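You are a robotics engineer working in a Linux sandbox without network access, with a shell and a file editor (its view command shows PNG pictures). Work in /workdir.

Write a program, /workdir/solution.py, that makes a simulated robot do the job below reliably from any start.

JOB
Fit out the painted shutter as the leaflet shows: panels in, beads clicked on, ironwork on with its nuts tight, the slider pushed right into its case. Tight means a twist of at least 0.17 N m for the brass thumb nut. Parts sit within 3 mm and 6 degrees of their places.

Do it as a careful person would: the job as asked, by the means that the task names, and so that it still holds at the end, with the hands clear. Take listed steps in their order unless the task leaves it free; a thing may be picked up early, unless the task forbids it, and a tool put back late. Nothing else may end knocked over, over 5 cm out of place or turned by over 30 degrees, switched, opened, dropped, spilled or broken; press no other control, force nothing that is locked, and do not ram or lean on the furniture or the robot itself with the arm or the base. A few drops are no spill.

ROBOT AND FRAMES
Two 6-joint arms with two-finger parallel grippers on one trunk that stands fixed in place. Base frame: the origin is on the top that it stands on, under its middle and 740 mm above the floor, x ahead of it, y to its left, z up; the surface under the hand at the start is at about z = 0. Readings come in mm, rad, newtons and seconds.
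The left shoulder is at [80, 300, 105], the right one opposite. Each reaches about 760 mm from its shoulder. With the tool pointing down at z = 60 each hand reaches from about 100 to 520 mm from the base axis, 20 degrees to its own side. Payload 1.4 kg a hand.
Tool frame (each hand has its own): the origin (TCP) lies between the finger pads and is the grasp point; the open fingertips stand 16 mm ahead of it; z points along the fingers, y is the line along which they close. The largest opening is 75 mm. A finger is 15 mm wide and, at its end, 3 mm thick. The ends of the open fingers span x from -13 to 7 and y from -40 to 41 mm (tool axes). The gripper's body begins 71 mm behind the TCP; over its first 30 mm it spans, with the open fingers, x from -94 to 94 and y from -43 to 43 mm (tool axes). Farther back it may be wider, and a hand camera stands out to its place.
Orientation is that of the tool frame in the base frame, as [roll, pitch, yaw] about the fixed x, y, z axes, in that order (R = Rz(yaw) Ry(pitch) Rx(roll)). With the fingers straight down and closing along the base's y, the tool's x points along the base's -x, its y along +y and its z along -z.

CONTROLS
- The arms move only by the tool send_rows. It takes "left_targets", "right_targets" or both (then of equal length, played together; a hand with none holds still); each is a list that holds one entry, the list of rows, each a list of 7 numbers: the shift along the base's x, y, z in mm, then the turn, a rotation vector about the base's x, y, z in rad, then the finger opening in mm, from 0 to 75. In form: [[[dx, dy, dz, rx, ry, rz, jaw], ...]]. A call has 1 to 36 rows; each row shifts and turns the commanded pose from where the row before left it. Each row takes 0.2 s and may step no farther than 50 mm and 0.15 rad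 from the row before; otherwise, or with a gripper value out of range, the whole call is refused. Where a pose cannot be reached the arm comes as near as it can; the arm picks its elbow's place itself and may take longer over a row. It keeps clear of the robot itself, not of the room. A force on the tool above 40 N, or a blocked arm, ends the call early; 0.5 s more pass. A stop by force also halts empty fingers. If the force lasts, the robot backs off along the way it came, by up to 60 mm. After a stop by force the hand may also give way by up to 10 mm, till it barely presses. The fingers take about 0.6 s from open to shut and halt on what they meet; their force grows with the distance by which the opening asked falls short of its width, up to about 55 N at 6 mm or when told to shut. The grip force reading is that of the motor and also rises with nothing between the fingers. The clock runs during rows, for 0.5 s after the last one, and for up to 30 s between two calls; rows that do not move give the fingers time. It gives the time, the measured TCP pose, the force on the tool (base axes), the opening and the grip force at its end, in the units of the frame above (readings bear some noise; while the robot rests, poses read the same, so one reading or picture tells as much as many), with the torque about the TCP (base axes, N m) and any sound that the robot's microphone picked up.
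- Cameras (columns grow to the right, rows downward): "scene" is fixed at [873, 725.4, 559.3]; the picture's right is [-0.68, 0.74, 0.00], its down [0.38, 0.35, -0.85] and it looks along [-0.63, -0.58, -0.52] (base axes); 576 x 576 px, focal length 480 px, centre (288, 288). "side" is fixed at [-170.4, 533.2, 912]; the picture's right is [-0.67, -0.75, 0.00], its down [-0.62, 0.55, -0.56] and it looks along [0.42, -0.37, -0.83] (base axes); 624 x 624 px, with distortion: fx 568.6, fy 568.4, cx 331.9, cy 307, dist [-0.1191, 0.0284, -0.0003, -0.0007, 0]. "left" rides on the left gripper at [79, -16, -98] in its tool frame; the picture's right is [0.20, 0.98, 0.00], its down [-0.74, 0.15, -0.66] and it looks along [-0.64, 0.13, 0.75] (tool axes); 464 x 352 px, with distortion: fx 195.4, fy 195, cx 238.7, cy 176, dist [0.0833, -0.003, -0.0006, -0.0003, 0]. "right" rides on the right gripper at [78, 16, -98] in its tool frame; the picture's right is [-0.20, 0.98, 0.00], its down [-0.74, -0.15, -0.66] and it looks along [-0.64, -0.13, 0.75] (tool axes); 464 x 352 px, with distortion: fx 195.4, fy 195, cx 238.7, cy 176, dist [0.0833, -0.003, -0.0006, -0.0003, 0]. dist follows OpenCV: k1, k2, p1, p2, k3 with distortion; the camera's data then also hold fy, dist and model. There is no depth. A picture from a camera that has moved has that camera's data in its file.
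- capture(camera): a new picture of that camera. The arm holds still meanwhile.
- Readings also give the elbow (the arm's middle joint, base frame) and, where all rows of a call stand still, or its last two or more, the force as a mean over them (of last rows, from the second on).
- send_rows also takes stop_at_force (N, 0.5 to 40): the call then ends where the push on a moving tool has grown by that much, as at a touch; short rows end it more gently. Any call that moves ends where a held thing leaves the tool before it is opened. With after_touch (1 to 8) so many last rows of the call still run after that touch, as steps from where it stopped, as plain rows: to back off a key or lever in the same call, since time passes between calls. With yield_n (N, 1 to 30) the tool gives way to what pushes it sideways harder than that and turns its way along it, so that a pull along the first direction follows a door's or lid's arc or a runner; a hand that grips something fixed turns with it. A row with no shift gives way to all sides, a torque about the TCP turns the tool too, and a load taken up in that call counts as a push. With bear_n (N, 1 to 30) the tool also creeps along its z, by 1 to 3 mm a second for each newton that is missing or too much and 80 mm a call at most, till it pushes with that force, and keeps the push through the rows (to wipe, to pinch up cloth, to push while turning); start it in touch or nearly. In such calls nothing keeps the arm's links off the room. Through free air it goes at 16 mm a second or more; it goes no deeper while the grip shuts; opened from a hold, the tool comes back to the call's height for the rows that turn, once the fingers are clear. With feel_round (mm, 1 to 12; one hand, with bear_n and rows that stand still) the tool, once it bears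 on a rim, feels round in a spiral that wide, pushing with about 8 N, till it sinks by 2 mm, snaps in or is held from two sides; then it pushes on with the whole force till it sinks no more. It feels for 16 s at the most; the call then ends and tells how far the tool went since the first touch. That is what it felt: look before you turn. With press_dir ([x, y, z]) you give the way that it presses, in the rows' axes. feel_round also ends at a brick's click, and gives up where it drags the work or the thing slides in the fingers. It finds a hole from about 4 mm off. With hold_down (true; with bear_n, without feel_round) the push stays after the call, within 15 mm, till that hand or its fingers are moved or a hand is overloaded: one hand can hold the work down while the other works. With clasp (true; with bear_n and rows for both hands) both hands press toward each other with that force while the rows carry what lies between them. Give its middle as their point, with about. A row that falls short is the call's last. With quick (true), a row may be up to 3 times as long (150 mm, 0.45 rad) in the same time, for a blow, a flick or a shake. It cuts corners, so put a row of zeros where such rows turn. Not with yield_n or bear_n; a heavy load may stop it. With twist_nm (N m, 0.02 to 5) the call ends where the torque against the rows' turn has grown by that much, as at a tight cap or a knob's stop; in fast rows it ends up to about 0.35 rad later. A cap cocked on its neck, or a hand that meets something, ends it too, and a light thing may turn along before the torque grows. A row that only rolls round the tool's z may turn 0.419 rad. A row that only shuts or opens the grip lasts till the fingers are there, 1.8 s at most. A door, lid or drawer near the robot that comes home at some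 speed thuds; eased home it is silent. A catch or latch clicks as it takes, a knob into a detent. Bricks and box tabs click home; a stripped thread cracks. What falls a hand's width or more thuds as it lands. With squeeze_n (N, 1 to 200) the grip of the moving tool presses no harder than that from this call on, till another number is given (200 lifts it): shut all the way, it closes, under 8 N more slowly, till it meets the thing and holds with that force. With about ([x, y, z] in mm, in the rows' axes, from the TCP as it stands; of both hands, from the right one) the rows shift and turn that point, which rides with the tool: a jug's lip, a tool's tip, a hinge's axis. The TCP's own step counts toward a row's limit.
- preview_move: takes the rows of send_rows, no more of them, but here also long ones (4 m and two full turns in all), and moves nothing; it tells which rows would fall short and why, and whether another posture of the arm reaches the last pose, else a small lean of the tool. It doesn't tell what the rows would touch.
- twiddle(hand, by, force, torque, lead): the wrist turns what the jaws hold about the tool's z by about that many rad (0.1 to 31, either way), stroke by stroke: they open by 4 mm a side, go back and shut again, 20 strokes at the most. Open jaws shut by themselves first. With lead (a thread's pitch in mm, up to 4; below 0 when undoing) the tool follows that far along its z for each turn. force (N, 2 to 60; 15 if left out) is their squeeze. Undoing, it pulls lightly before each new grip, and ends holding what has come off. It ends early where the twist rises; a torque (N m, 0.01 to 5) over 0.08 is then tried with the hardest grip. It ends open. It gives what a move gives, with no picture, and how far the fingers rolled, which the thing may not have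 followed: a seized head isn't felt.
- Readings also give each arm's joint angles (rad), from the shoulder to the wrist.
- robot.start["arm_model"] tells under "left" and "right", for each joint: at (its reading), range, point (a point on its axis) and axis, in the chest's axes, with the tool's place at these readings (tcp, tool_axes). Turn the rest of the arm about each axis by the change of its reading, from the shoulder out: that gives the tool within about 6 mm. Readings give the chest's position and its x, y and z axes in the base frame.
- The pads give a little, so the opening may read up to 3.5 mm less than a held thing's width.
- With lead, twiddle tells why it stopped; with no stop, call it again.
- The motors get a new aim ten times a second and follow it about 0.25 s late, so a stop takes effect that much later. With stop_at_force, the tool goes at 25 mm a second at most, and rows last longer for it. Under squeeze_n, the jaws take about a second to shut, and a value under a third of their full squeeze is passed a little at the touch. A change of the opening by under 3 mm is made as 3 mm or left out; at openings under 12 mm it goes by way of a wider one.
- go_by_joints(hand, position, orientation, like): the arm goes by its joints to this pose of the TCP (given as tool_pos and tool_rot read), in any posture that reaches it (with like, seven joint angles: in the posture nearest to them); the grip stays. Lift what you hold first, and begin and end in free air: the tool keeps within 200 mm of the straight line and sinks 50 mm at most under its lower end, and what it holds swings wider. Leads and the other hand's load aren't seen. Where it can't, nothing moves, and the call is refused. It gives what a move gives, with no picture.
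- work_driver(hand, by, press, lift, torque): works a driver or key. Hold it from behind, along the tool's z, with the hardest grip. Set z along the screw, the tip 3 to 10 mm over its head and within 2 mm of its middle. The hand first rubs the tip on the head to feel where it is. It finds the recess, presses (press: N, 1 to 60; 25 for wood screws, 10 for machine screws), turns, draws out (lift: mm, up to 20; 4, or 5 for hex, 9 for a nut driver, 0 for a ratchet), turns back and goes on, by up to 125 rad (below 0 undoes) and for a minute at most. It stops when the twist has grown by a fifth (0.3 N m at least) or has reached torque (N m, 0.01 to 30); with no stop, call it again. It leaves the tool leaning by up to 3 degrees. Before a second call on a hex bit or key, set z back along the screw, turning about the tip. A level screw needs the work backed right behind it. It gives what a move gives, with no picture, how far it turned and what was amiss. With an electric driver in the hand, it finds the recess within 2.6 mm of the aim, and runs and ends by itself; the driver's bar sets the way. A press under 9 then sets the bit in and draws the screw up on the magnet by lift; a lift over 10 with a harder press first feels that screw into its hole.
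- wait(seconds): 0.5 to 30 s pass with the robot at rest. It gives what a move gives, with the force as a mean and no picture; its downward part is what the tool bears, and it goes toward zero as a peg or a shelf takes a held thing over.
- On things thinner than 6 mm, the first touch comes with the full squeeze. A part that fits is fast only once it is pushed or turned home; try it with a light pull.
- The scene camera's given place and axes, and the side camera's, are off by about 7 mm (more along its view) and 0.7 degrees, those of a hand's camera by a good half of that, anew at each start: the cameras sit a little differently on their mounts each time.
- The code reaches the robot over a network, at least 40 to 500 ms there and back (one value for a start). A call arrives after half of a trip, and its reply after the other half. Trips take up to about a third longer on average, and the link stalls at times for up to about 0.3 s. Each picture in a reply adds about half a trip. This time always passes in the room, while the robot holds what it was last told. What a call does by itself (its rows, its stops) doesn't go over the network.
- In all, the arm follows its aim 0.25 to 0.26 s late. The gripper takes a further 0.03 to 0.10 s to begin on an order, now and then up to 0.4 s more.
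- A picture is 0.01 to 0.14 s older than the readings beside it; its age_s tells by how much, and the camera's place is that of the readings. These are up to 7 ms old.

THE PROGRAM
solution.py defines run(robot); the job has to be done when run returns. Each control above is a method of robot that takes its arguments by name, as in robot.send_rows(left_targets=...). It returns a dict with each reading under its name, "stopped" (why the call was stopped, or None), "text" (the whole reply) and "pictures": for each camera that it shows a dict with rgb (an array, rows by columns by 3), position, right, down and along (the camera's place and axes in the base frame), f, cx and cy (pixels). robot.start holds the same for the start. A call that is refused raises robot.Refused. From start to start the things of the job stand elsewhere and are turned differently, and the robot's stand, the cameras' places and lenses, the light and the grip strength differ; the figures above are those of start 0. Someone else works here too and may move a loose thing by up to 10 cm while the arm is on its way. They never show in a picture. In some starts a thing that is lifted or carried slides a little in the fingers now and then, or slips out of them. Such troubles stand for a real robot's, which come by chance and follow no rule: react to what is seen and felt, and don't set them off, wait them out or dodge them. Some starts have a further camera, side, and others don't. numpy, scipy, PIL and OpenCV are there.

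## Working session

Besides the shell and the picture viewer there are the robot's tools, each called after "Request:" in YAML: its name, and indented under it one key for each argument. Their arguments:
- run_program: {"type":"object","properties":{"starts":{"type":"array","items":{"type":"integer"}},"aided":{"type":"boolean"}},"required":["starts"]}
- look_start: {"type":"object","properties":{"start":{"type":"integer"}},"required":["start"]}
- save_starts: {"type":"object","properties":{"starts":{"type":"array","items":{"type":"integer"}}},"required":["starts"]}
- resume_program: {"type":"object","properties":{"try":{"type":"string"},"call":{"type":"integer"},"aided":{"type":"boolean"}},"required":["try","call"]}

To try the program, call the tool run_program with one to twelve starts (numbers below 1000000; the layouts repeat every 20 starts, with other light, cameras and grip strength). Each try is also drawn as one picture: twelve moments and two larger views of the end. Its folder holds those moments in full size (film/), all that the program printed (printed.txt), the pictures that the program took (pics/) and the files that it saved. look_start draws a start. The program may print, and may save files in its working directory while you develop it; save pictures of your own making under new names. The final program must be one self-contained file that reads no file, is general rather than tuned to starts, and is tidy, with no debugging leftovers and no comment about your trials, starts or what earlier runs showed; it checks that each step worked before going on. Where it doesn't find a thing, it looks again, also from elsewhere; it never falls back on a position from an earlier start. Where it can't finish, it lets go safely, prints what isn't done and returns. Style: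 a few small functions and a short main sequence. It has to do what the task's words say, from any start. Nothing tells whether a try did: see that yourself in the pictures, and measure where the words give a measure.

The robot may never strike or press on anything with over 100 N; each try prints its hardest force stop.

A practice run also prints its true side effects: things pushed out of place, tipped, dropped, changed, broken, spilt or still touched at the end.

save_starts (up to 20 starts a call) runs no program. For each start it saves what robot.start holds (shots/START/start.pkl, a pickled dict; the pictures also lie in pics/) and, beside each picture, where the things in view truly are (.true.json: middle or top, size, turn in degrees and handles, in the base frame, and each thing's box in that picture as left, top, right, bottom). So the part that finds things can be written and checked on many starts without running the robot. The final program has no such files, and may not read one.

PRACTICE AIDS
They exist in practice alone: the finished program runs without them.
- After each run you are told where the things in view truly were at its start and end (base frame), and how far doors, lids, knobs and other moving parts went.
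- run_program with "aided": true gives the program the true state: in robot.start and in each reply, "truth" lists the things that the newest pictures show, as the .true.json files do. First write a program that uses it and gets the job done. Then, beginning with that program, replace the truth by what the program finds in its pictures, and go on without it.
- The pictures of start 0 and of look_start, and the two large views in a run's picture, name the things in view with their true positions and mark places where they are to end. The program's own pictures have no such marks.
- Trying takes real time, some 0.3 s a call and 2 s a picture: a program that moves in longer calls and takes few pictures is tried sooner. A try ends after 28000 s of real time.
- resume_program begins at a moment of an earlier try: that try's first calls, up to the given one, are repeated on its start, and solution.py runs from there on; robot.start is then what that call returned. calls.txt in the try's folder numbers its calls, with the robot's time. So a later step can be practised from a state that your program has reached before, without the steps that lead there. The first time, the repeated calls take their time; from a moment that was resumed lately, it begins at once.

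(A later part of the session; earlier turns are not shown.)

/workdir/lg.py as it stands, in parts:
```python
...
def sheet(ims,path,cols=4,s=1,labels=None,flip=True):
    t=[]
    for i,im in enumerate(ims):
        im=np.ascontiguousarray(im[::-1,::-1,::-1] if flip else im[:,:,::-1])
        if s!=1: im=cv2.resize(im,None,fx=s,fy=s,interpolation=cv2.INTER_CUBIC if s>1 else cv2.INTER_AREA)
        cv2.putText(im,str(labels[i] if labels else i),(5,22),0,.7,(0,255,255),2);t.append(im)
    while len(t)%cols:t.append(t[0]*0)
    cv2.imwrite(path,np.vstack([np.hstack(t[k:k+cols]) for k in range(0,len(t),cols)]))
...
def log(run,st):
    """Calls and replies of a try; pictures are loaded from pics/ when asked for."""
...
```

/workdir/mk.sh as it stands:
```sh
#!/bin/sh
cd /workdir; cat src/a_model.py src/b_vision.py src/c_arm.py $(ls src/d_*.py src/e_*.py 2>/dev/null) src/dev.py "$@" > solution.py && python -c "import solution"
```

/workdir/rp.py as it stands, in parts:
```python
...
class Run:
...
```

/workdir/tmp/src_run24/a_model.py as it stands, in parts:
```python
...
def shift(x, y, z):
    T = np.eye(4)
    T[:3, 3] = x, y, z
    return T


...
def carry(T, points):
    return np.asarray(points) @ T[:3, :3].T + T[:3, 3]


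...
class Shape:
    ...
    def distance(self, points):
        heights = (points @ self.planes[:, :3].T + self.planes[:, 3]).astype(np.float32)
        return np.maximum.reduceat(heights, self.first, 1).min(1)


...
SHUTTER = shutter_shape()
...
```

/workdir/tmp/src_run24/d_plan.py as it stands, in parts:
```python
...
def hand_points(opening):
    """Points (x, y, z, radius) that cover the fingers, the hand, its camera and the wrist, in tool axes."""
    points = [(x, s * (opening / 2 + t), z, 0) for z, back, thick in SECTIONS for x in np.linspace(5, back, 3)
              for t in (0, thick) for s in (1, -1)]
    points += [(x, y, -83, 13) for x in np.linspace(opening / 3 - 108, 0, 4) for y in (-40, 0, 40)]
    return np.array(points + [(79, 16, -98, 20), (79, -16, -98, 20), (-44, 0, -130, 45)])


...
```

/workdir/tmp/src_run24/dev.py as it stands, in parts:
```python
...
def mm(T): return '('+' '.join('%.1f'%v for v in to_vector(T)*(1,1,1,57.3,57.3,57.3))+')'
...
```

```bash
cd /workdir && cat dr.sh sy.sh su.sh; ./dr.sh 25 103 | cut -c1-170 | head -120
```

```text
#!/bin/sh
# dr.sh RUN START: compact story
grep -v -E "track|^    |confirm|hover|pressed|in\?|  at grip .*width|slipped out|^  stop|stroke" /workdir/runs/$(printf %03d $1)_start$2/say.txt | sed -E 's/([0-9])\.[0-9]([ )])/\1\2/g; s/-0\b/0/g; s/  */ /g; s/ F\[.*//; s/(locate [0-9.]+ [0-9]+ [a-z ]+[0-9]) [0-9. ]*/\1 /; s/ result ([0-9]+ [0-9.]+).*/ ok \1/; s/ set down ([0-9]+).*/ down/' | cut -c1-${W:-120}
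#!/bin/sh
# sy.sh RUN START [pattern to drop]
grep -v -E "track|search .* \[\]|^  File|^    |Traceback|${3:-zzzz}" /workdir/runs/$(printf %03d $1)_start$2/say.txt | sed -e 's/-0\.0\b/0/g; s/\b0\.0\b/0/g; s/  */ /g' | cut -c1-${W:-190}
#!/bin/sh
for d in runs/$(printf %03d $1)_start*; do printf "%s cpu%s:" ${d##*start} "$(tail -1 $d/say.txt | cut -d' ' -f6)"; grep -o -E "TROUBLE [0-9]+ [a-z ]{14}|ASTRAY|CAUGHT|SLID|  search" $d/say.txt | sed -E 's/TROUBLE [0-9]+ //' | sort | uniq -c | tr '\n' ';' | sed 's/  */ /g'; echo; done
0.78 0.74 0.74 0.75 0.79 0.69 0.61 [-12 13 -1.4] [0 -1 0 0 0 -2 0 0.9] [144 156 154.8]
0.67 0.71 0.77 0.70 0.71 0.76 0.72 [ 3 9 -1.8] [ 0 -1 0 1. 0 1 2 1.2] [108 101 95.3]
start 18 missing ['short bead', 'slider'] ha0.81 lo0.88 lo0.87 pa0.86 pa0.85 lo0.84 lo0.84 hi0.87 ca0.78 sh0.84 sh0.84 h
panel 36 left tilt 0 cost 0 (-86 334 9 0 0 172) -> (0 85 26 0 0 90)
 ok 65 0.61
panel 65 left tilt 0 cost 0 (34 382 8 0 0 90) -> (0 -85 26 0 0 -90)
 TROUBLE 69 it lies otherwise than it seemed
 locate 0.74 76 panel 3 (-14 358 8 0 0 87)
panel 76 left tilt 0 cost 0 (-14 358 8 0 0 87) -> (0 -85 26 0 0 -90)
 ok 107 0.66
long bead 108 right tilt 0 cost 3 (71 -305 8 0 0 90) -> (-185 -120 0 0 0 90)
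 down
long bead 129 left tilt 0 cost 0 (-184 -120 0 0 0 89) -> (50 85 36 0 0 90)
 SLID (-1 0 0 0 1 0) 0.51 0.67
 ok 161 0.80
long bead 161 left tilt 35 cost 1 (-26 -305 8 0 0 89) -> (-50 85 36 0 0 90)
 ok 195 0.84
long bead 196 right tilt 15 cost 0 (21 -305 8 0 0 89) -> (50 -85 36 0 0 90)
 ok 225 0.70
long bead 225 right tilt 0 cost 0 (119 -304 8 0 0 90) -> (-50 -85 36 0 0 90)
 ok 254 0.65
short bead 255 left tilt 5 cost 0 (33 243 9 0 0 0) -> (0 -145 36 0 0 0)
 ok 288 0.73
short bead 288 left tilt 0 cost 0 (-88 242 9 0 0 0) -> (0 -25 36 0 0 0)
 ok 316 0.79
short bead 316 left tilt 0 cost 0 (111 444 9 0 0 103) -> (0 25 36 0 0 180)
 mistrust 0.31 0.56 0.40 [0 0 -2.1]
 ok 355 0.81
 search 365 short bead 65 0.54 (-168 182 5 -16 -14 62)
 locate 0.78 372 short bead 3 (-172 183 3 0 -1 61)
short bead 372 left tilt -30 cost 9 (-172 183 3 0 -1 61) -> (-90 80 36 0 0 90)
 shove? 372 26 4.2
 at grip (9 -1 -11 0 2 0) TROUBLE 380 the hand does not get to it
 locate 0.76 387 short bead 3 (-172 183 2 0 -1 62)
short bead 387 left tilt -30 cost 10 (-172 183 2 0 -1 62) -> (-90 80 36 0 0 90)
 shove? 387 26 6.2
 at grip (6 0 -14 0 1 0) TROUBLE 393 the hand does not get to it
 locate 0.77 400 short bead 3 (-172 183 2 0 -2 61)
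short bead 400 left tilt -30 cost 13 (-172 183 2 0 -2 61) -> (-90 80 36 0 0 90)
 shove? 400 26 8.6
 at grip (8 2 -8 0 1 0) TROUBLE 408 the hand does not get to it
 locate 0.79 415 short bead 3 (-172 183 2 0 -2 61)
short bead 415 left tilt -30 cost 15 (-172 183 2 0 -2 61) -> (-90 80 36 0 0 90)
 shove? 415 26 10.6
 at grip (8 0 -9 0 2 0) TROUBLE 421 the hand does not get to it
 locate 0.75 428 short bead 3 (-172 183 2 0 -2 62)
short bead 428 left tilt -45 cost 16 (-172 183 2 0 -2 62) -> (-90 80 36 0 0 90)
 shove? 428 26 10.0
 at grip (9 0 -12 0 1 0) TROUBLE 436 the hand does not get to it
 locate 0.75 443 short bead 3 (-172 183 2 0 -1 62)
short bead 443 left tilt -30 cost 17 (-172 183 2 0 -1 62) -> (-90 80 36 0 0 90)
 shove? 443 26 12.4
 at grip (5 -1 -15 0 1 0) TROUBLE 451 the hand does not get to it
 locate 0.79 458 short bead 3 (-172 183 2 0 -2 62)
short bead 458 left tilt -45 cost 17 (-172 183 2 0 -2 62) -> (-90 80 36 0 0 90)
 shove? 458 26 11.8
 at grip (7 0 -16 0 1 0) TROUBLE 466 the hand does not get to it
 locate 0.80 473 short bead 3 (-172 183 2 0 -1 61)
short bead 473 left tilt -15 cost 18 (-172 183 2 0 -1 61) -> (-90 80 36 0 0 90)
 shove? 473 26 14.9
 at grip (1 0 -15 0 0 0) TROUBLE 480 the hand does not get to it
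 locate 0.73 487 short bead 3 (-172 183 2 0 -1 62)
short bead 487 left tilt -30 cost 19 (-172 183 2 0 -1 62) -> (-90 80 36 0 0 90)
 shove? 487 26 14.3
 at grip (4 1 -13 0 0 0) TROUBLE 495 the hand does not get to it
 locate 0.80 503 short bead 3 (-172 183 3 0 -2 61)
short bead 503 left tilt -45 cost 17 (-172 183 3 0 -2 61) -> (-90 80 36 0 0 90)
 shove? 503 26 11.7
 at grip (7 0 -15 0 1 0) TROUBLE 511 the hand does not get to it
 locate 0.80 519 short bead 3 (-172 183 2 0 -1 61)
short bead 519 left tilt -45 cost 20 (-172 183 2 0 -1 61) -> (-90 400 9 0 0 135)
 shove? 519 26 13.7
 at grip (12 3 -17 -1 2 -1) TROUBLE 529 the hand does not get to it
 locate 0.80 537 short bead 3 (-172 183 2 0 -1 62)
short bead 537 left tilt -15 cost 20 (-172 183 2 0 -1 62) -> (-90 80 36 0 0 90)
 shove? 537 26 16.2
 at grip (0 0 -15 0 0 0) TROUBLE 543 the hand does not get to it
 locate 0.80 550 short bead 3 (-172 183 2 0 -1 61)
short bead 550 left tilt -45 cost 20 (-172 183 2 0 -1 61) -> (-90 80 36 0 0 90)
 shove? 550 26 14.7
 at grip (5 2 -15 -1 0 0) TROUBLE 558 the hand does not get to it
 locate 0.77 565 short bead 3 (-172 183 2 0 -2 61)
short bead 565 left tilt -30 cost 21 (-172 183 2 0 -2 61) -> (-90 80 36 0 0 90)
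 shove? 565 26 16.3
 at grip (8 0 -11 0 2 0) TROUBLE 571 the hand does not get to it
 locate 0.76 578 short bead 3 (-172 183 2 0 -2 62)
short bead 578 left tilt -45 cost 22 (-172 183 2 0 -2 62) -> (-90 400 9 0 0 135)
 shove? 578 26 15.7
 at grip (26 -5 -22 3 6 0) TROUBLE 588 the hand does not get to it
 locate 0.78 596 short bead 3 (-172 183 2 0 -2 62)
short bead 596 left tilt -15 cost 22 (-172 183 2 0 -2 62) -> (-90 80 36 0 0 90)
 shove? 596 26 18.7
 TROUBLE 600 it lies otherwise than it seemed
 locate 0.76 607 short bead 3 (-172 183 2 0 -1 61)
short bead 607 left tilt -15 cost 22 (-172 183 2 0 -1 61) -> (-90 80 36 0 0 90)
 shove? 607 26 18.8
 at grip (0 0 -15 0 0 0) TROUBLE 615 the hand does not get to it
 locate 0.73 622 short bead 3 (-172 183 2 0 -2 62)
short bead 622 left tilt -30 cost 23 (-172 183 2 0 -2 62) -> (-90 80 36 0 0 90)
 shove? 622 26 18.4
 at grip (6 0 -15 0 1 0) TROUBLE 630 the hand does not get to it
 locate 0.76 637 short bead 3 (-172 183 2 0 -1 62)
short bead 637 left tilt -45 cost 24 (-172 183 2 0 -1 62) -> (-90 400 9 0 0 135)
 shove? 637 26 17.8
 mistrust 0.53 0.50 0.45 [ 0 0. 0.3]
 at grip (12 2 -18 0 2 -1) TROUBLE 647 the hand does not get to it
 locate 0.78 655 short bead 3 (-172 183 2 0 -2 62)
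short bead 655 left tilt -45 cost 23 (-172 183 2 0 -2 62) -> (-90 80 36 0 0 90)
 shove? 655 26 17.8
 at grip (7 0 -15 0 1 0) TROUBLE 663 the hand does not get to it
 locate 0.80 671 short bead 3 (-172 183 2 0 -1 61)
short bead 671 left tilt -30 cost 25 (-172 183 2 0 -1 61) -> (-90 80 36 0 0 90)
 shove? 671 26 20.4
 at grip (5 0 -13 0 1 0) TROUBLE 679 the hand does not get to it
 locate 0.77 687 short bead 3 (-172 183 2 0 -2 61)
short bead 687 left tilt -45 cost 26 (-172 183 2 0 -2 61) -> (-90 400 9 0 0 135)
 shove? 687 26 19.7
 at grip (9 2 -18 -1 2 -1) TROUBLE 697 the hand does not get to it
 locate 0.75 705 short bead 3 (-172 183 2 0 -2 62)
short bead 705 left tilt -30 cost 26 (-172 183 2 0 -2 62) -> (-90 80 36 0 0 90)
```

```bash
cd /workdir && cat rp.py jt.py | head -70; W=220 ./sy.sh 25 103 | sed -n '/^short bead 372/,/^short bead 400/p'; python jt.py 25 103 372 381
```

```text
from off import *
class Run:
    def __init__(s,run,st=None):
        s.d=lg.rundir(run,st);s.L=lg.log(run,st);s.K={k['n']:k for k in pickle.load(open(s.d+'/looks.pkl','rb'))}
    def get(s,n):
        k=s.K[n];v=View(s.L[n][2]['pictures'][k['arm']]);v.pose=k['pose'].copy();v.width=k['width'];v.rgb*=k.get('gains',1)
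        arm=Arm.__new__(Arm);arm.mount=k['mount'];arm.side=1 if k['arm']=='left' else -1;arm.mask_hand(v)
        parts=[]
        for kind,pose,f in k['parts']:
            parts.append(Part(kind,pose));parts[-1].fitted=f
        p=k['part'] and Part(*k['part'])
        return v,parts,p,(k['mount'] if k['held'] else None)
    def index(s):
        print(' '.join('%d:%s%s%.2f'%(n,k['part'][0][:2],'H' if k['held'] else '',k['part'][2]) for n,k in s.K.items() if k['part']))
def detail(v,parts,p,mount,S=2,w=None,size=(620,470),gam=.65,dots=True):
    back=inv(v.pose);scene=[(SHUTTER,back)]+[(q.shape,back@q.pose) for q in parts];which=[0]+[i+1 for i,q in enumerate(parts) if q.fitted]
    c=v.centre
    if p:
        scene.append((p.shape,(back if mount is None else inv(mount))@p.pose));which.append(len(scene)-1)
        if w:c=v.pixels(scene[-1][1][:3,3])
    S=size[0]/(w or 464);M=np.array([[S,0,size[0]/2-S*c[0]],[0,S,size[1]/2-S*c[1]]])
    im=cv2.warpAffine((255*(v.rgb/255)**gam*(.75+.25*v.free[...,None])).astype(np.uint8),M,size,flags=cv2.INTER_CUBIC)
    for i in which if dots else []:
        pts,nrm,mv,sides,fl=outline(v,*scene[i],scene,bool(p) and i==len(scene)-1);u=v.pixels(pts);off,mer=find_edges(v,u,nrm,sides,2)
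        for q,o,m,n in zip(u,off,mer,nrm):
            a=tuple(np.rint(M@np.r_[q,1]).astype(int));own=p and i==len(scene)-1
            cv2.circle(im,a,1,((0,255,0) if own else (0,160,255)) if m>.35 else (255,255,0) if m>0 else (255,0,255),-1)
            if m>0 and abs(o)>.7:cv2.line(im,a,tuple(np.rint(M@np.r_[q+o*n,1]).astype(int)),(255,255,255))
    return im
def show(r,ns,path='v/a.png',cols=3,**k):
    lg.sheet([detail(*r.get(n),**k) for n in ns],path,cols=cols,labels=ns)
if __name__=='__main__':
    r=Run(int(sys.argv[1]),int(sys.argv[2]))
    if len(sys.argv)>3: show(r,[int(a) for a in sys.argv[3].split(',')],w=int(sys.argv[4]) if len(sys.argv)>4 else None)
    else: r.index()
"""jt.py RUN START FROM TO: calls with joints"""
import lg,numpy as np,sys,re
np.set_printoptions(precision=1,suppress=True,linewidth=200)
L=lg.log(int(sys.argv[1]),int(sys.argv[2]))
for n in range(int(sys.argv[3]),int(sys.argv[4])+1):
    c,k,r=L[n]
    if c=='capture':print(n,'cap');continue
    a='left' if 'left_targets' in k else 'right'
    rows=np.array(k[a+'_targets'][0])
    t=' / '.join(l for l in r.get('text','').split('\n') if 'reach' in l or 'stopped' in l)
    t=re.sub(r'; the commanded pose.*|\((left|right) hand\)|(left|right) hand out of reach, approached as far as the arm can: |\(1 is at the shoulder\)','',t)
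    s=' '.join(map(str,(n,a[0],len(rows),rows.sum(0)[:6]*(1,1,1,57.3,57.3,57.3),{x[:4]:b for x,b in k.items() if 'targets' not in x and x!='press_dir'} or '',np.array(r[a+'_tool_pos']),np.delete(r[a+'_joint angles'],2).tolist(),'F',np.array(r[a+'_force']),r[a+'_gripper_width'],t[:110])))
    print(re.sub(' +',' ',s).replace(',',''))
short bead 372 left tilt -30 cost 9.0 (-172.6 183.6 3.0 0.4 -1.2 61.9) -> (-90.0 80.0 36.7 0 0 90.0)
 shove? 372 26.3 4.2
 confirm 374 0.77 (0.2 -0.8 0 0 0 -0.5) 0.00
 confirm 376 0.63 (-0.2 0 0.1 0 0 0) 0.00
 at grip (9.0 -1.1 -11.5 0.6 2.4 -0.7) TROUBLE 380 the hand does not get to it F[-0.7 -0.2 0.2] w29.5 row 2: FORCE
 locate 0.76 387 short bead 3 0.76 0.10 0.74 (-172.4 183.7 2.8 0.2 -1.9 62.1)
short bead 387 left tilt -30 cost 10.9 (-172.4 183.7 2.8 0.2 -1.9 62.1) -> (-90.0 80.0 36.7 0 0 90.0)
 shove? 387 26.3 6.2
 confirm 389 0.71 (0.2 -1.0 0 0 0 -1.3) 0.00
 confirm 391 0.53 (-0.3 -0.5 0 0 0 0) 0.00
 at grip (6.5 -0.2 -14.9 0.3 1.5 -0.2) TROUBLE 393 the hand does not get to it F[-0.6 0.4 -0.9] w29.9 row 1: FORCE
 locate 0.77 400 short bead 3 0.77 0.77 0.77 (-172.3 183.5 2.8 0 -2.0 61.8)
short bead 400 left tilt -30 cost 13.3 (-172.3 183.5 2.8 0 -2.0 61.8) -> (-90.0 80.0 36.7 0 0 90.0)
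372 cap
373 l 24 [ -0.1 61.2 -25.4 -6.4 19.5 124.4] [175.5 327.9 84.5] [-0.66 0.03 2.194 1.431 1.365 0.353] F [0.3 0.2 0.8] 74.9 
374 cap
375 l 2 [ 2.4 -0.8 -33.1 -0. 0.3 0.2] {'stop': 20} [175.2 326.7 51.1] [-0.656 0.099 2.274 1.288 1.363 0.356] F [0.5 0.2 0.9] 29.5 
376 cap
377 l 2 [ 4.2 2.8 -7. 0.3 -0.1 0.2] {'stop': 20} [179.3 329. 45.6] [-0.653 0.133 2.265 1.267 1.361 0.358] F [-0.4 -0.2 1.7] 29.5 
378 l 2 [ 0.1 0.5 -1.5 0.5 -0.3 0.2] {'stop': 20} [179.4 328.9 45.5] [-0.653 0.133 2.265 1.267 1.361 0.361] F [-1.6 1.6 3.1] 29.5 
379 l 2 [ 0. 0.6 -1.4 0.4 -0.4 0. ] {'stop': 20} [179.1 328.2 45.3] [-0.653 0.124 2.272 1.264 1.361 0.367] F [0.4 1.9 3.7] 29.5 
380 l 2 [ -3.6 -5.7 -16.2 0.1 -0.1 -0.2] {'stop': 20} [175.7 319.9 43.9] [-0.651 0.133 2.297 1.262 1.337 0.37] F [-0.7 -0.2 0.2] 29.5 stopped in row 2 : the force on the tool changed by as much as was asked
381 l 2 [ 0.1 -0.4 30.2 -0. 0. -0. ] [177.1 320.9 70.7] [-0.648 0.07 2.236 1.375 1.337 0.372] F [ 0.2 -0.1 -0.4] 29.5 
```

```bash
cd /workdir && ls runs/025_start103 runs/025_start103/film; ls runs | tail -30; cat runs/025_start103/printed.txt | tail
```

```text
runs/025_start103:
calls.txt
film
film.png
log.stream
looks.pkl
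pics
printed.txt
say.txt
snaps.pkl
solution.py

runs/025_start103/film:
00_0s.png
01_64s.png
02_163s.png
03_233s.png
04_363s.png
05_504s.png
06_769s.png
07_1071s.png
08_1334s.png
09_1583s.png
10_1971s.png
11_2188s.png
020_start4
021_start4
022_start2
022_start3
022_start4
022_start9
023_start4
023_start75
023_start82
023_start83
023_start9
023_start93
023_start94
023_start96
024_start100
024_start101
024_start103
024_start107
024_start111
024_start113
024_start114
024_start115
024_start116
024_start117
024_start118
024_start119
025_start103
025_start107
025_start117
025_start119
OVERTIME
```

```bash
cd /workdir && python rp.py 25 103 374,376,383,385 >/dev/null 2>&1 || python rp.py 25 103 | cut -c1-1500; python - <<'E'
import cv2
a=cv2.imread('/workdir/runs/025_start103/film/08_1334s.png');print(a.shape)
E
```

```text
(400, 640, 3)
```

View /workdir/v/a.png

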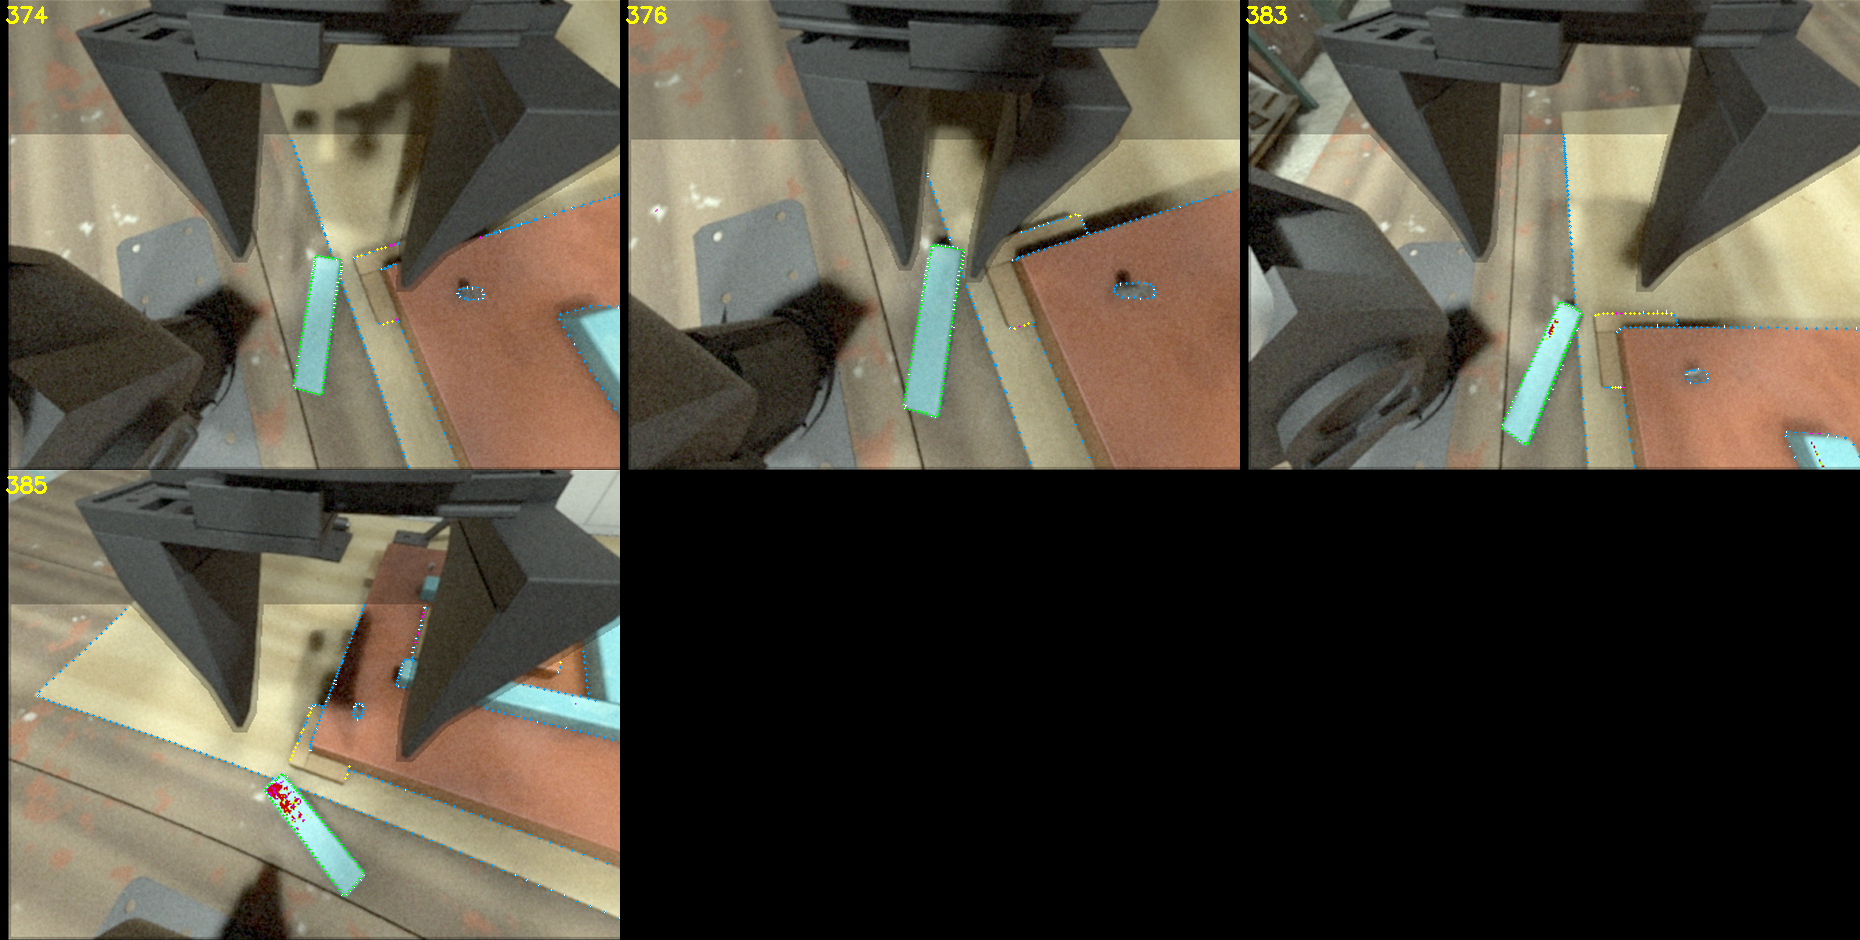

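View /workdir/runs/025_start103/film.png

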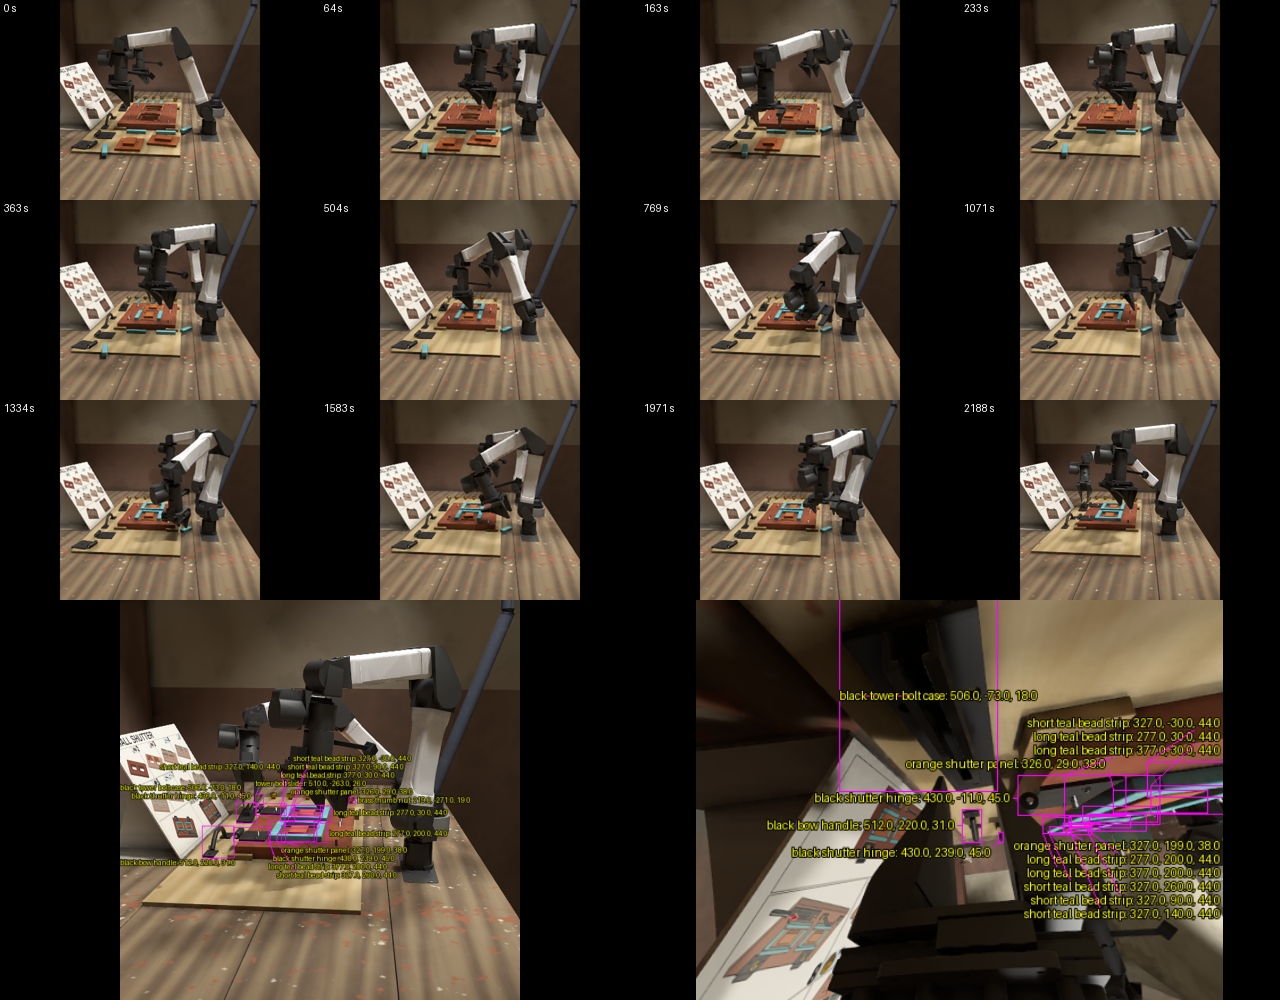

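```bash
cd /workdir && ./dr.sh 25 103 | sed -n '120,140p'; cat t54.py off.py | head -60; grep -n "force\|stop" runs/025_start103/calls.txt | head -5
```

```text
short bead 705 left tilt -30 cost 26 (-172 183 2 0 -2 62) -> (-90 80 36 0 0 90)
 shove? 705 26 22.2
 at grip (4 0 -13 0 1 0) TROUBLE 713 the hand does not get to it
 locate 0.77 720 short bead 3 (-172 183 2 0 -2 62)
short bead 720 left tilt -45 cost 24 (-172 183 2 0 -2 62) -> (-90 80 36 0 0 90)
 shove? 720 26 18.2
 at grip (7 0 -15 0 1 0) TROUBLE 728 the hand does not get to it
 locate 0.78 737 short bead 3 (-172 183 2 0 -1 62)
short bead 737 left tilt -15 cost 26 (-172 183 2 0 -1 62) -> (-90 80 36 0 0 90)
 shove? 737 26 22.9
 TROUBLE 741 it lies otherwise than it seemed
 locate 0.75 748 short bead 3 (-172 183 2 0 -2 62)
short bead 748 left tilt -20 cost 27 (-172 183 2 0 -2 62) -> (-90 80 36 0 0 90)
 shove? 748 26 24.0
 TROUBLE 752 it lies otherwise than it seemed
 mistrust 0.55 0.50 0.48 [0 0 0.2]
 locate 0.83 763 short bead 3 (-172 183 3 0 -3 62)
short bead 763 left tilt -45 cost 22 (-172 183 3 0 -3 62) -> (-90 80 36 0 0 90)
 shove? 763 26 16.9
 at grip (6 0 -14 0 1 0) TROUBLE 771 the hand does not get to it
 locate 0.79 778 short bead 3 (-172 183 2 0 -1 61)
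from off import *
def load(run,start,k=-1):
    d=pickle.load(open(lg.rundir(run,start)+'/snaps.pkl','rb'));d=d[sorted(d)[k]]
    job=Job(Fake(pickle.load(open('shots/15/start.pkl','rb'))))
    for k,pose,sc,f in d['parts']:
        p=Part(k,pose,sc);p.fitted=f;p.sure=True;job.parts.append(p)
    for a,v in zip(job.arms,d['arms']): vars(a).update(v);a.parked=False
    return job
if __name__=='__main__':
 for run,start in ((22,9),(22,4),(16,75)):
  job=load(run,start,0);parts=[p for p in job.parts if SHUTTER.distance(p.middle()[None]*(1,1,0)+(0,0,30))[0]>15]
  for kind,deg,dist,ts in (('short bead',0,200,(-40,0,38)),('short bead',180,200,(-40,0,38)),('short bead',90,125,(-110,-50,0,50,110)),('short bead',-90,125,(-100,0,100)),('long bead',90,125,(-80,0,80))):
    o=[]
    for t in ts:
      b=Part(kind,spot(0,0,9,deg)@shift(t,dist+9,0));s,w=shove(job.arms,b,parts)
      o.append('%.1f %s'%(s,w and '%s %.0f %d'%(w[0].name[0],heading(w[1][0]),w[2])))
    print(start,kind,deg,' | '.join(o))
import sys,pickle,time,types
sys.path.insert(0,'/workdir')
import lg,lay
src=''.join(open(f'/workdir/src/{n}.py').read() for n in ('a_model','b_vision','c_arm','d_plan','e_job'))
exec(compile(src,'src','exec'))
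np.set_printoptions(precision=1,suppress=True,linewidth=170)
def say(*a,end='\n'):print(*a,end=end)
class Fake:
    def __init__(s,start): s.start=start
    def capture(s,camera): return {'pictures':{camera:s.pic}}
def survey(run,start):
    L=pickle.load(open(lg.rundir(run,start)+'/log.pkl','rb'));R=Fake(L[0][2])
    arms={n:Arm(R,n,set()) for n in('left','right')};views={'left':[],'right':[],'scene':[]}
    for n,k,r in L:
        if 'left_tool_pos' in r:last=r
        if n=='capture':
            c=k['camera'];R.pic=r['pictures'][c]
            if c in arms: arms[c].reply=last;views[c].append(arms[c].capture())
            else: views[c].append(View(R.pic))
    return R,arms,views
def frame_truth(i):
    lb=[t['centre'] for t in lay.truth(i%20) if t['name'].startswith('long')]
    return min(c[0] for c in lb)+25,lb[0][1]+305
def overlay(view,parts=(),s=2,held=None,mount=None,shutter=True):
    im=cv2.resize((255*(view.rgb/255)**.75).astype(np.uint8),None,fx=s,fy=s,interpolation=cv2.INTER_CUBIC)
    back=inv(view.pose);scene=[(SHUTTER,back)]+[(p.shape,back@p.pose) for p in parts]
    if held is not None: scene.append((held.shape,inv(mount)@held.pose))
    for k,(sh,po) in enumerate(scene):
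        if k==0 and not shutter: continue
        pts=outline(view,sh,po,scene,False)[0]
        for u in (view.pixels(pts)+.5)*s-.5:
            cv2.circle(im,(int(round(u[0])),int(round(u[1]))),0 if s<3 else 1,(0,255,0) if k==0 else (255,0,255),-1)
    return im
def mm(T): return '('+' '.join('%.1f'%v for v in to_vector(T)*(1,1,1,57.3,57.3,57.3))+')'
```

```bash
cd /workdir && python - <<'E'
import lg,numpy as np,re
L=lg.log(25,103)
for n,(c,k,r) in enumerate(L):
    s=r.get('stopped')
    if s and 'as much' not in s: print(n,s[:150])
E
python jt.py 25 103 476 481
```

```text
281 stopped in row 6 (left hand): it sank and bears again, or is held from two sides; the commanded pose is now the measured one
529 stopped in row 1 (left hand): the force on the tool passed its limit at 49 N (the readings are from after the stop); the commanded pose is now the mea
587 stopped in row 1 (left hand): the force on the tool passed its limit at 42 N (the readings are from after the stop); the commanded pose is now the mea
647 stopped in row 1 (left hand): the force on the tool passed its limit at 54 N (the readings are from after the stop); the commanded pose is now the mea
697 stopped in row 1 (left hand): the force on the tool passed its limit at 57 N (the readings are from after the stop); the commanded pose is now the mea
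914 stopped in row 1 (left hand): the force on the tool passed its limit at 40 N (the readings are from after the stop); the commanded pose is now the mea
476 l 2 [ 3.5 -0.4 -31.9 0.2 -0.7 0.2] {'stop': 20} [173. 322.5 51.7] [-0.569 -0.192 2.384 1.203 1.438 0.475] F [ 0.8 0.3 -0.2] 30.2 
477 cap
478 l 2 [ 1.9 0.9 -7.6 0.1 0.1 -0.5] {'stop': 20} [175.7 324.5 43.8] [-0.571 -0.168 2.396 1.162 1.438 0.473] F [-0.7 0. 1. ] 30.2 
479 l 2 [-0.8 -1.1 0.3 0.1 0.3 -0.6] {'stop': 20} [175.8 323.4 43.4] [-0.559 -0.164 2.395 1.161 1.438 0.473] F [-0.1 0.4 0.5] 30.2 
480 l 2 [ -2.7 -3.3 -15.9 0.2 0.2 0.2] {'stop': 20} [174.7 321.9 42.5] [-0.557 -0.166 2.402 1.159 1.438 0.473] F [-0.6 -0.7 -0.4] 30.2 stopped in row 1 : the force on the tool changed by as much as was asked
481 l 2 [ 0. -0.4 30.1 -0. 0. -0. ] [175.7 321.3 72.5] [-0.55 -0.215 2.313 1.293 1.438 0.478] F [ 0.1 0.6 -0.5] 30.2 
```

```bash
cd /workdir && ./dr.sh 25 103 | sed -n '141,150p'; cat > t55.py <<'E'
from rp import *
r=Run(25,103)
def rd(rep,a='left'):
    T=shift(*rep[a+'_tool_pos']);T[:3,:3]=Rotation.from_euler('xyz',rep[a+'_tool_rot']).as_matrix();return T
for look,stop in ((376,380),(391,393),(477,480),(432,436),(523,529),(582,588)):
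    k=r.K[look];tool=k['pose']@inv(k['mount'])@inv(rd(r.L[look-1][2]))@rd(r.L[stop][2])
    hp=hand_points(30);pts=carry(tool,hp[:,:3]);d=SHUTTER.distance(pts)-hp[:,3];i=np.argsort(d)[:2]
    print(stop,mm(tool),[(hp[j,:3].tolist(),pts[j].round(1).tolist(),round(float(d[j]),1)) for j in i])
E
python t55.py
```

```text
short bead 778 left tilt -15 cost 26 (-172 183 2 0 -1 61) -> (-90 80 36 0 0 90)
 shove? 778 26 22.7
 TROUBLE 782 it lies otherwise than it seemed
 locate 0.76 789 short bead 3 (-172 183 2 0 -1 61)
short bead 789 left tilt 0 cost 27 (-172 183 2 0 -1 61) -> (-90 80 36 0 0 90)
 shove? 789 26 24.0
 TROUBLE 791 it lies otherwise than it seemed
 locate 0.75 798 short bead 3 (-172 183 2 0 -1 62)
short bead 798 left tilt -45 cost 27 (-172 183 2 0 -1 62) -> (-90 400 9 0 0 135)
 shove? 798 26 21.2
380 (-155.8 209.7 36.4 78.6 -130.2 22.7) [([-6.0, -18.0, 13.0], [-140.5, 199.9, 22.3], 3.5), ([-12.0, -15.0, 7.0], [-139.4, 208.6, 24.3], 5.3)]
393 (-154.2 212.9 38.5 77.6 -132.4 21.8) [([-6.0, -15.0, 13.0], [-141.4, 204.4, 24.5], 5.5), ([-6.0, -18.0, 13.0], [-138.8, 203.0, 24.5], 5.5)]
480 (-155.6 212.2 37.9 84.8 -145.5 11.4) [([-6.0, -15.0, 13.0], [-141.0, 207.1, 24.1], 5.1), ([-6.0, -18.0, 13.0], [-138.4, 205.7, 24.1], 5.1)]
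436 (-155.9 215.7 36.0 71.3 -119.6 29.4) [([-12.0, -19.5, 7.0], [-136.9, 209.7, 22.7], 3.7), ([-12.0, -15.0, 7.0], [-140.9, 211.8, 22.7], 3.9)]
529 (-179.3 170.9 39.9 69.6 -118.5 29.2) [([-48.0, -30.0, -30.0], [-126.4, 204.2, 26.2], 4.2), ([-98.0, -40.0, -83.0], [-82.0, 262.8, 27.1], 5.1)]
588 (-175.9 161.2 53.4 71.1 -114.8 37.3) [([-48.0, -30.0, -30.0], [-125.1, 197.1, 37.7], 1.0), ([-98.0, 40.0, -83.0], [-157.7, 292.3, 29.3], 7.3)]
```

```bash
cd /workdir && ls runs/024_start119; ls runs/024_start119/pics | wc -l; ls runs/024_start119/pics | tail -4; sed -n '400,403p' runs/024_start119/calls.txt | cut -c1-600; head -30 link2log.py; head -20 replay.py; cat lg.py | head -50
```

```text
calls.txt
film
film.png
pics
printed.txt
solution.py
472
979_left.json
979_left.png
981_left.json
981_left.png
400 355.4 s preview_move
401 355.5 s preview_move
402 355.6 s preview_move
403 355.6 s preview_move
import json,sys,glob,pickle,os
for d in glob.glob(f'runs/{int(sys.argv[1]):03d}_start*'):
    with open(d+'/log.stream','wb') as f:
        n=0
        while os.path.exists(f'{d}/.link/answer{n}'):
            a=json.load(open(f'{d}/.link/answer{n}'))
            c=json.load(open(f'{d}/.link/call{n}')) if n else dict(name='start',input={})
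            a['slept']=c.get('slept');pickle.dump((c['name'],c['input'],a),f);n+=1
    print(d,n,a.get('time_s'))
"""replay.py RUN START: runs the try's own program on its recorded replies, to get say.txt and looks.pkl"""
import sys,os,lg,pickle,numpy as np
run,st=int(sys.argv[1]),int(sys.argv[2]);d=lg.rundir(run,st);L=lg.log(run,st)
src=open(d+'/solution.py').read()
src=src.replace("LOG.append((n,k,r)); ","").replace("pickle.dump(LOG,open('log.pkl','wb'));","").replace("def say(*a,end='\\n'): OUT.append(' '.join(map(str,a))+end)","FO=open('say.txt','w')\ndef say(*a,end='\\n'): print(*a,end=end,file=FO,flush=True)").replace("open('say.txt','w').write(''.join(OUT));","")
os.chdir(d);g={};exec(compile(src,'sol','exec'),g)
def full(r): return {**r,'pictures':{c:r['pictures'][c] for c in r['pictures']}}
class Robot:
    class Refused(Exception):pass
    start=full(L[0][2]);n=0
    def __getattr__(s,name):
        def f(**k):
            s.n+=1
            if s.n>=len(L) or s.n>int(sys.argv[3]): raise RuntimeError('end of the record')
            n,kk,r=L[s.n]
            if n!=name or any(np.shape(k[a])!=np.shape(kk.get(a)) or (a.endswith('targets') and not np.allclose(k[a],kk[a],atol=.3)) for a in k): raise RuntimeError('diverged at %d'%s.n)
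            return full(r)
        return f
g['run'](Robot())
import pickle,cv2,numpy as np,glob
def rundir(run,start=None):
    return glob.glob(f'/workdir/runs/{run:03d}_start{"*" if start is None else start}')[0]
def load(run,start=None):
    L=pickle.load(open(rundir(run,start)+'/log.pkl','rb'));out=[]
    for n,k,r in L:
        if 'left_tool_pos' in r:last=r
        if n=='capture':
            out.append((k['camera'],r['pictures'][k['camera']],last))
    return out
def sheet(ims,path,cols=4,s=1,labels=None,flip=True):
    t=[]
    for i,im in enumerate(ims):
        im=np.ascontiguousarray(im[::-1,::-1,::-1] if flip else im[:,:,::-1])
        if s!=1: im=cv2.resize(im,None,fx=s,fy=s,interpolation=cv2.INTER_CUBIC if s>1 else cv2.INTER_AREA)
        cv2.putText(im,str(labels[i] if labels else i),(5,22),0,.7,(0,255,255),2);t.append(im)
    while len(t)%cols:t.append(t[0]*0)
    cv2.imwrite(path,np.vstack([np.hstack(t[k:k+cols]) for k in range(0,len(t),cols)]))
def crops(items,path,cols=3,size=(640,480),gam=.65):
    t=[]
    for im,x,y,w in items:
        im=im[::-1,::-1,::-1];h=w*size[1]/size[0];s=size[0]/w
        c=cv2.warpAffine(np.ascontiguousarray(im),np.array([[s,0,-s*(x-w/2)],[0,s,-s*(y-h/2)]]),size,flags=cv2.INTER_CUBIC)
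        t.append((255*(c/255.)**gam).astype(np.uint8))
    while len(t)%cols:t.append(t[0]*0)
    cv2.imwrite(path,np.vstack([np.hstack(t[k:k+cols]) for k in range(0,len(t),cols)]))
import json,os
def picture(d,name):
    p=json.load(open(f'{d}/{name}.json'))
    p={k:np.array(v) if isinstance(v,list) else v for k,v in p.items()}
    p['rgb']=cv2.imread(f'{d}/{name}.png')[:,:,::-1].copy();return p
def stream(path):
    out=[]
    with open(path,'rb') as f:
        while True:
            try: out.append(pickle.load(f))
            except Exception: return out
class Pics(dict):
    def __init__(s,d,names): dict.__init__(s,names);s.d=d
    def __getitem__(s,c): return picture(s.d,dict.__getitem__(s,c))
def log(run,st):
    """Calls and replies of a try; pictures are loaded from pics/ when asked for."""
    d=rundir(run,st)
    if os.path.exists(d+'/log.pkl'): return pickle.load(open(d+'/log.pkl','rb'))
    L=stream(d+'/log.stream')
    os.makedirs(d+'/pics',exist_ok=True)
    names=sorted((f[:-4] for f in os.listdir(d+'/pics') if f.endswith('.png') and not f.startswith('000')),key=lambda f:int(f.split('_')[0]))
    it=iter(names)
    for n,k,r in L:
        if n=='start': r['pictures']=Pics(d,{c:'pics/000_'+c for c in r['pictures']})
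```

```bash
cd /workdir && ls runs/024_start119/pics | grep png | sort -n | tail -150 | tr '\n' ' ' | sed 's/\.png//g; s/_left/L/g; s/_right/R/g'; cat runs/024_start119/printed.txt; cat exp/e14.py mk14.sh; cat exp/e8.py | head -60
```

```text
838L 898L 900L 913L 925R 927R 936R 938R 941R 955R 957R 960R 962R 966R 968R 970R 974L 977L 979L 981L 1050L 1054L 1056L 1058L 1160R 1162R 1177R 1179R 1181R 1190R 1194L 1197L 1199L 1210R 1215L 1217L 1219L 1230L 1233L 1235L 1237L 1254R 1256R 1270R 1272R 1274R 1282R 1287L 1289L 1291L 1314L 1317L 1324L 1333R 1335R 1349R 1352R 1355R 1367R 1371R 1381R 1384R 1387R 1389R 1391R 1398R 1400R 1405R 1418R 1421R 1431R 1433R 1435R 1437R 1439R 1446R 1449R 1451R 1469R 1471R 1474R 1476R 1479R 1481R 1483R 1487R 1489R 1491R 1569R 1574R 1576R 1579R 1633R 1636R 1638R 1640R 1642R 1644R 1658R 1660R 1662R 1681R 1684R 1686R 1688R 1690R 1692R 1704R 1706R 1708R 1711R 1713R 1715R 1718R 1720R 1722R 1725R 1728R 1730R 1732R 1735R 1737R 1739R 1742R 1744R 1746R 1750R 1752R 1754R 1804L 1806L 1818L 1820L 1822L 1826R 1830R 1833R 1835R 1837R 1840R 1842R 1844R 1847R 1849R 1851R 1853R 1856R 1858R 1860R 1863R Stopped before a hinge was fitted: it lies otherwise than it seemed.
Not done: hinge, hinge, case, handle, nut, nut, nut, nut, nut, slider
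def main(R):
    R.start={**R.start,'pictures':dict.fromkeys(('left','right'),R.capture(camera='left')['pictures']['left'])}
    job=Job(R);restore(job,SNAP)
    for a in job.arms:a.reply=R.start
    arm=job.arms[0];bead=min(job.loose('short bead'),key=lambda p:abs(p.pose[1,3]-209));bead.pose=spot(19.3,209.5,9)
    rear=spot(19.3,209.5,28,180)@shift(-40,0,0);side=-1
    tools=[rear@spot(x,side*y,0,side*PHI)@shift(OPEN/2,side*5,0)@spot(0,0,0,side*90)@DOWN for x,y in PATH]
    job.travel(arm,shift(0,0,45)@tools[0],75);job.look(arm);arm.grip(OPEN)
    arm.settle(shift(0,0,16)@tools[0],1.2,3,stop_at_force=15);arm.settle(tools[0],1.2,3,stop_at_force=15)
    print(mm(inv(tools[0])@arm.tool()),brief(arm))
    arm.play([arm.aim(t) for t in tools[1:]],stop_at_force=10)
    print(mm(inv(tools[-1])@arm.tool()),brief(arm));job.look(arm)
    job.rise(arm,50);arm.grip(75);v=job.look(arm)
    for p in detect(v,'short bead',(0,220,9),100,[]):print('%.2f'%p.score,mm(p.pose))
#!/bin/sh
python - "$1" <<'P'
import pickle,sys
d=pickle.load(open('/workdir/runs/017_start4/snaps.pkl','rb'))[62]
open('/workdir/exp/e14a.py','w').write('SNAP=pickle.loads(%r)\n'%pickle.dumps(d)+sys.argv[1]+'\n')
P
./mk.sh exp/e14a.py ${2:-exp/e14.py}
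def whole(job,R,skip=True,before=lambda kind,k:None):
    for kind,places in STEPS.items():
        for k,place in enumerate(places):
            SNAPS[R.n]=snap(job);before(kind,k)
            try: job.fit(kind,place)
            except Trouble as t:
                say('FAILED',kind,k,t);print('FAILED',kind,k,t)
                if not skip:return
                try: job.free_hand()
                except Trouble as t: say('free',t)
    job.park(job.working);say('END')
def begin(R):
    job=Job(R);job.survey()
    say('start',which(R),'missing',[k for k in STEPS if sum(p.kind==k for p in job.parts)<len(STEPS[k])],' '.join('%s%.2f'%(p.kind[:2],p.score) for p in job.parts))
    return job
def main(R): whole(begin(R),R,False)
```

```bash
cd /workdir && python - <<'E'
import lg,glob,cv2
d='runs/024_start119/pics/'
ns=[1431,1439,1446,1451,1469,1471,1474,1476,1479,1483,1487,1491,1569,1574,1579,1633,1640,1644,1658,1662,1681,1686,1692,1708]
ims=[(255*(cv2.imread(glob.glob(d+'%d_*.png'%n)[0])[:,:,::-1]/255)**.65).astype('uint8') for n in ns]
lg.sheet(ims,'v/a.png',cols=4,labels=ns)
E
```

```text
(no output)
```

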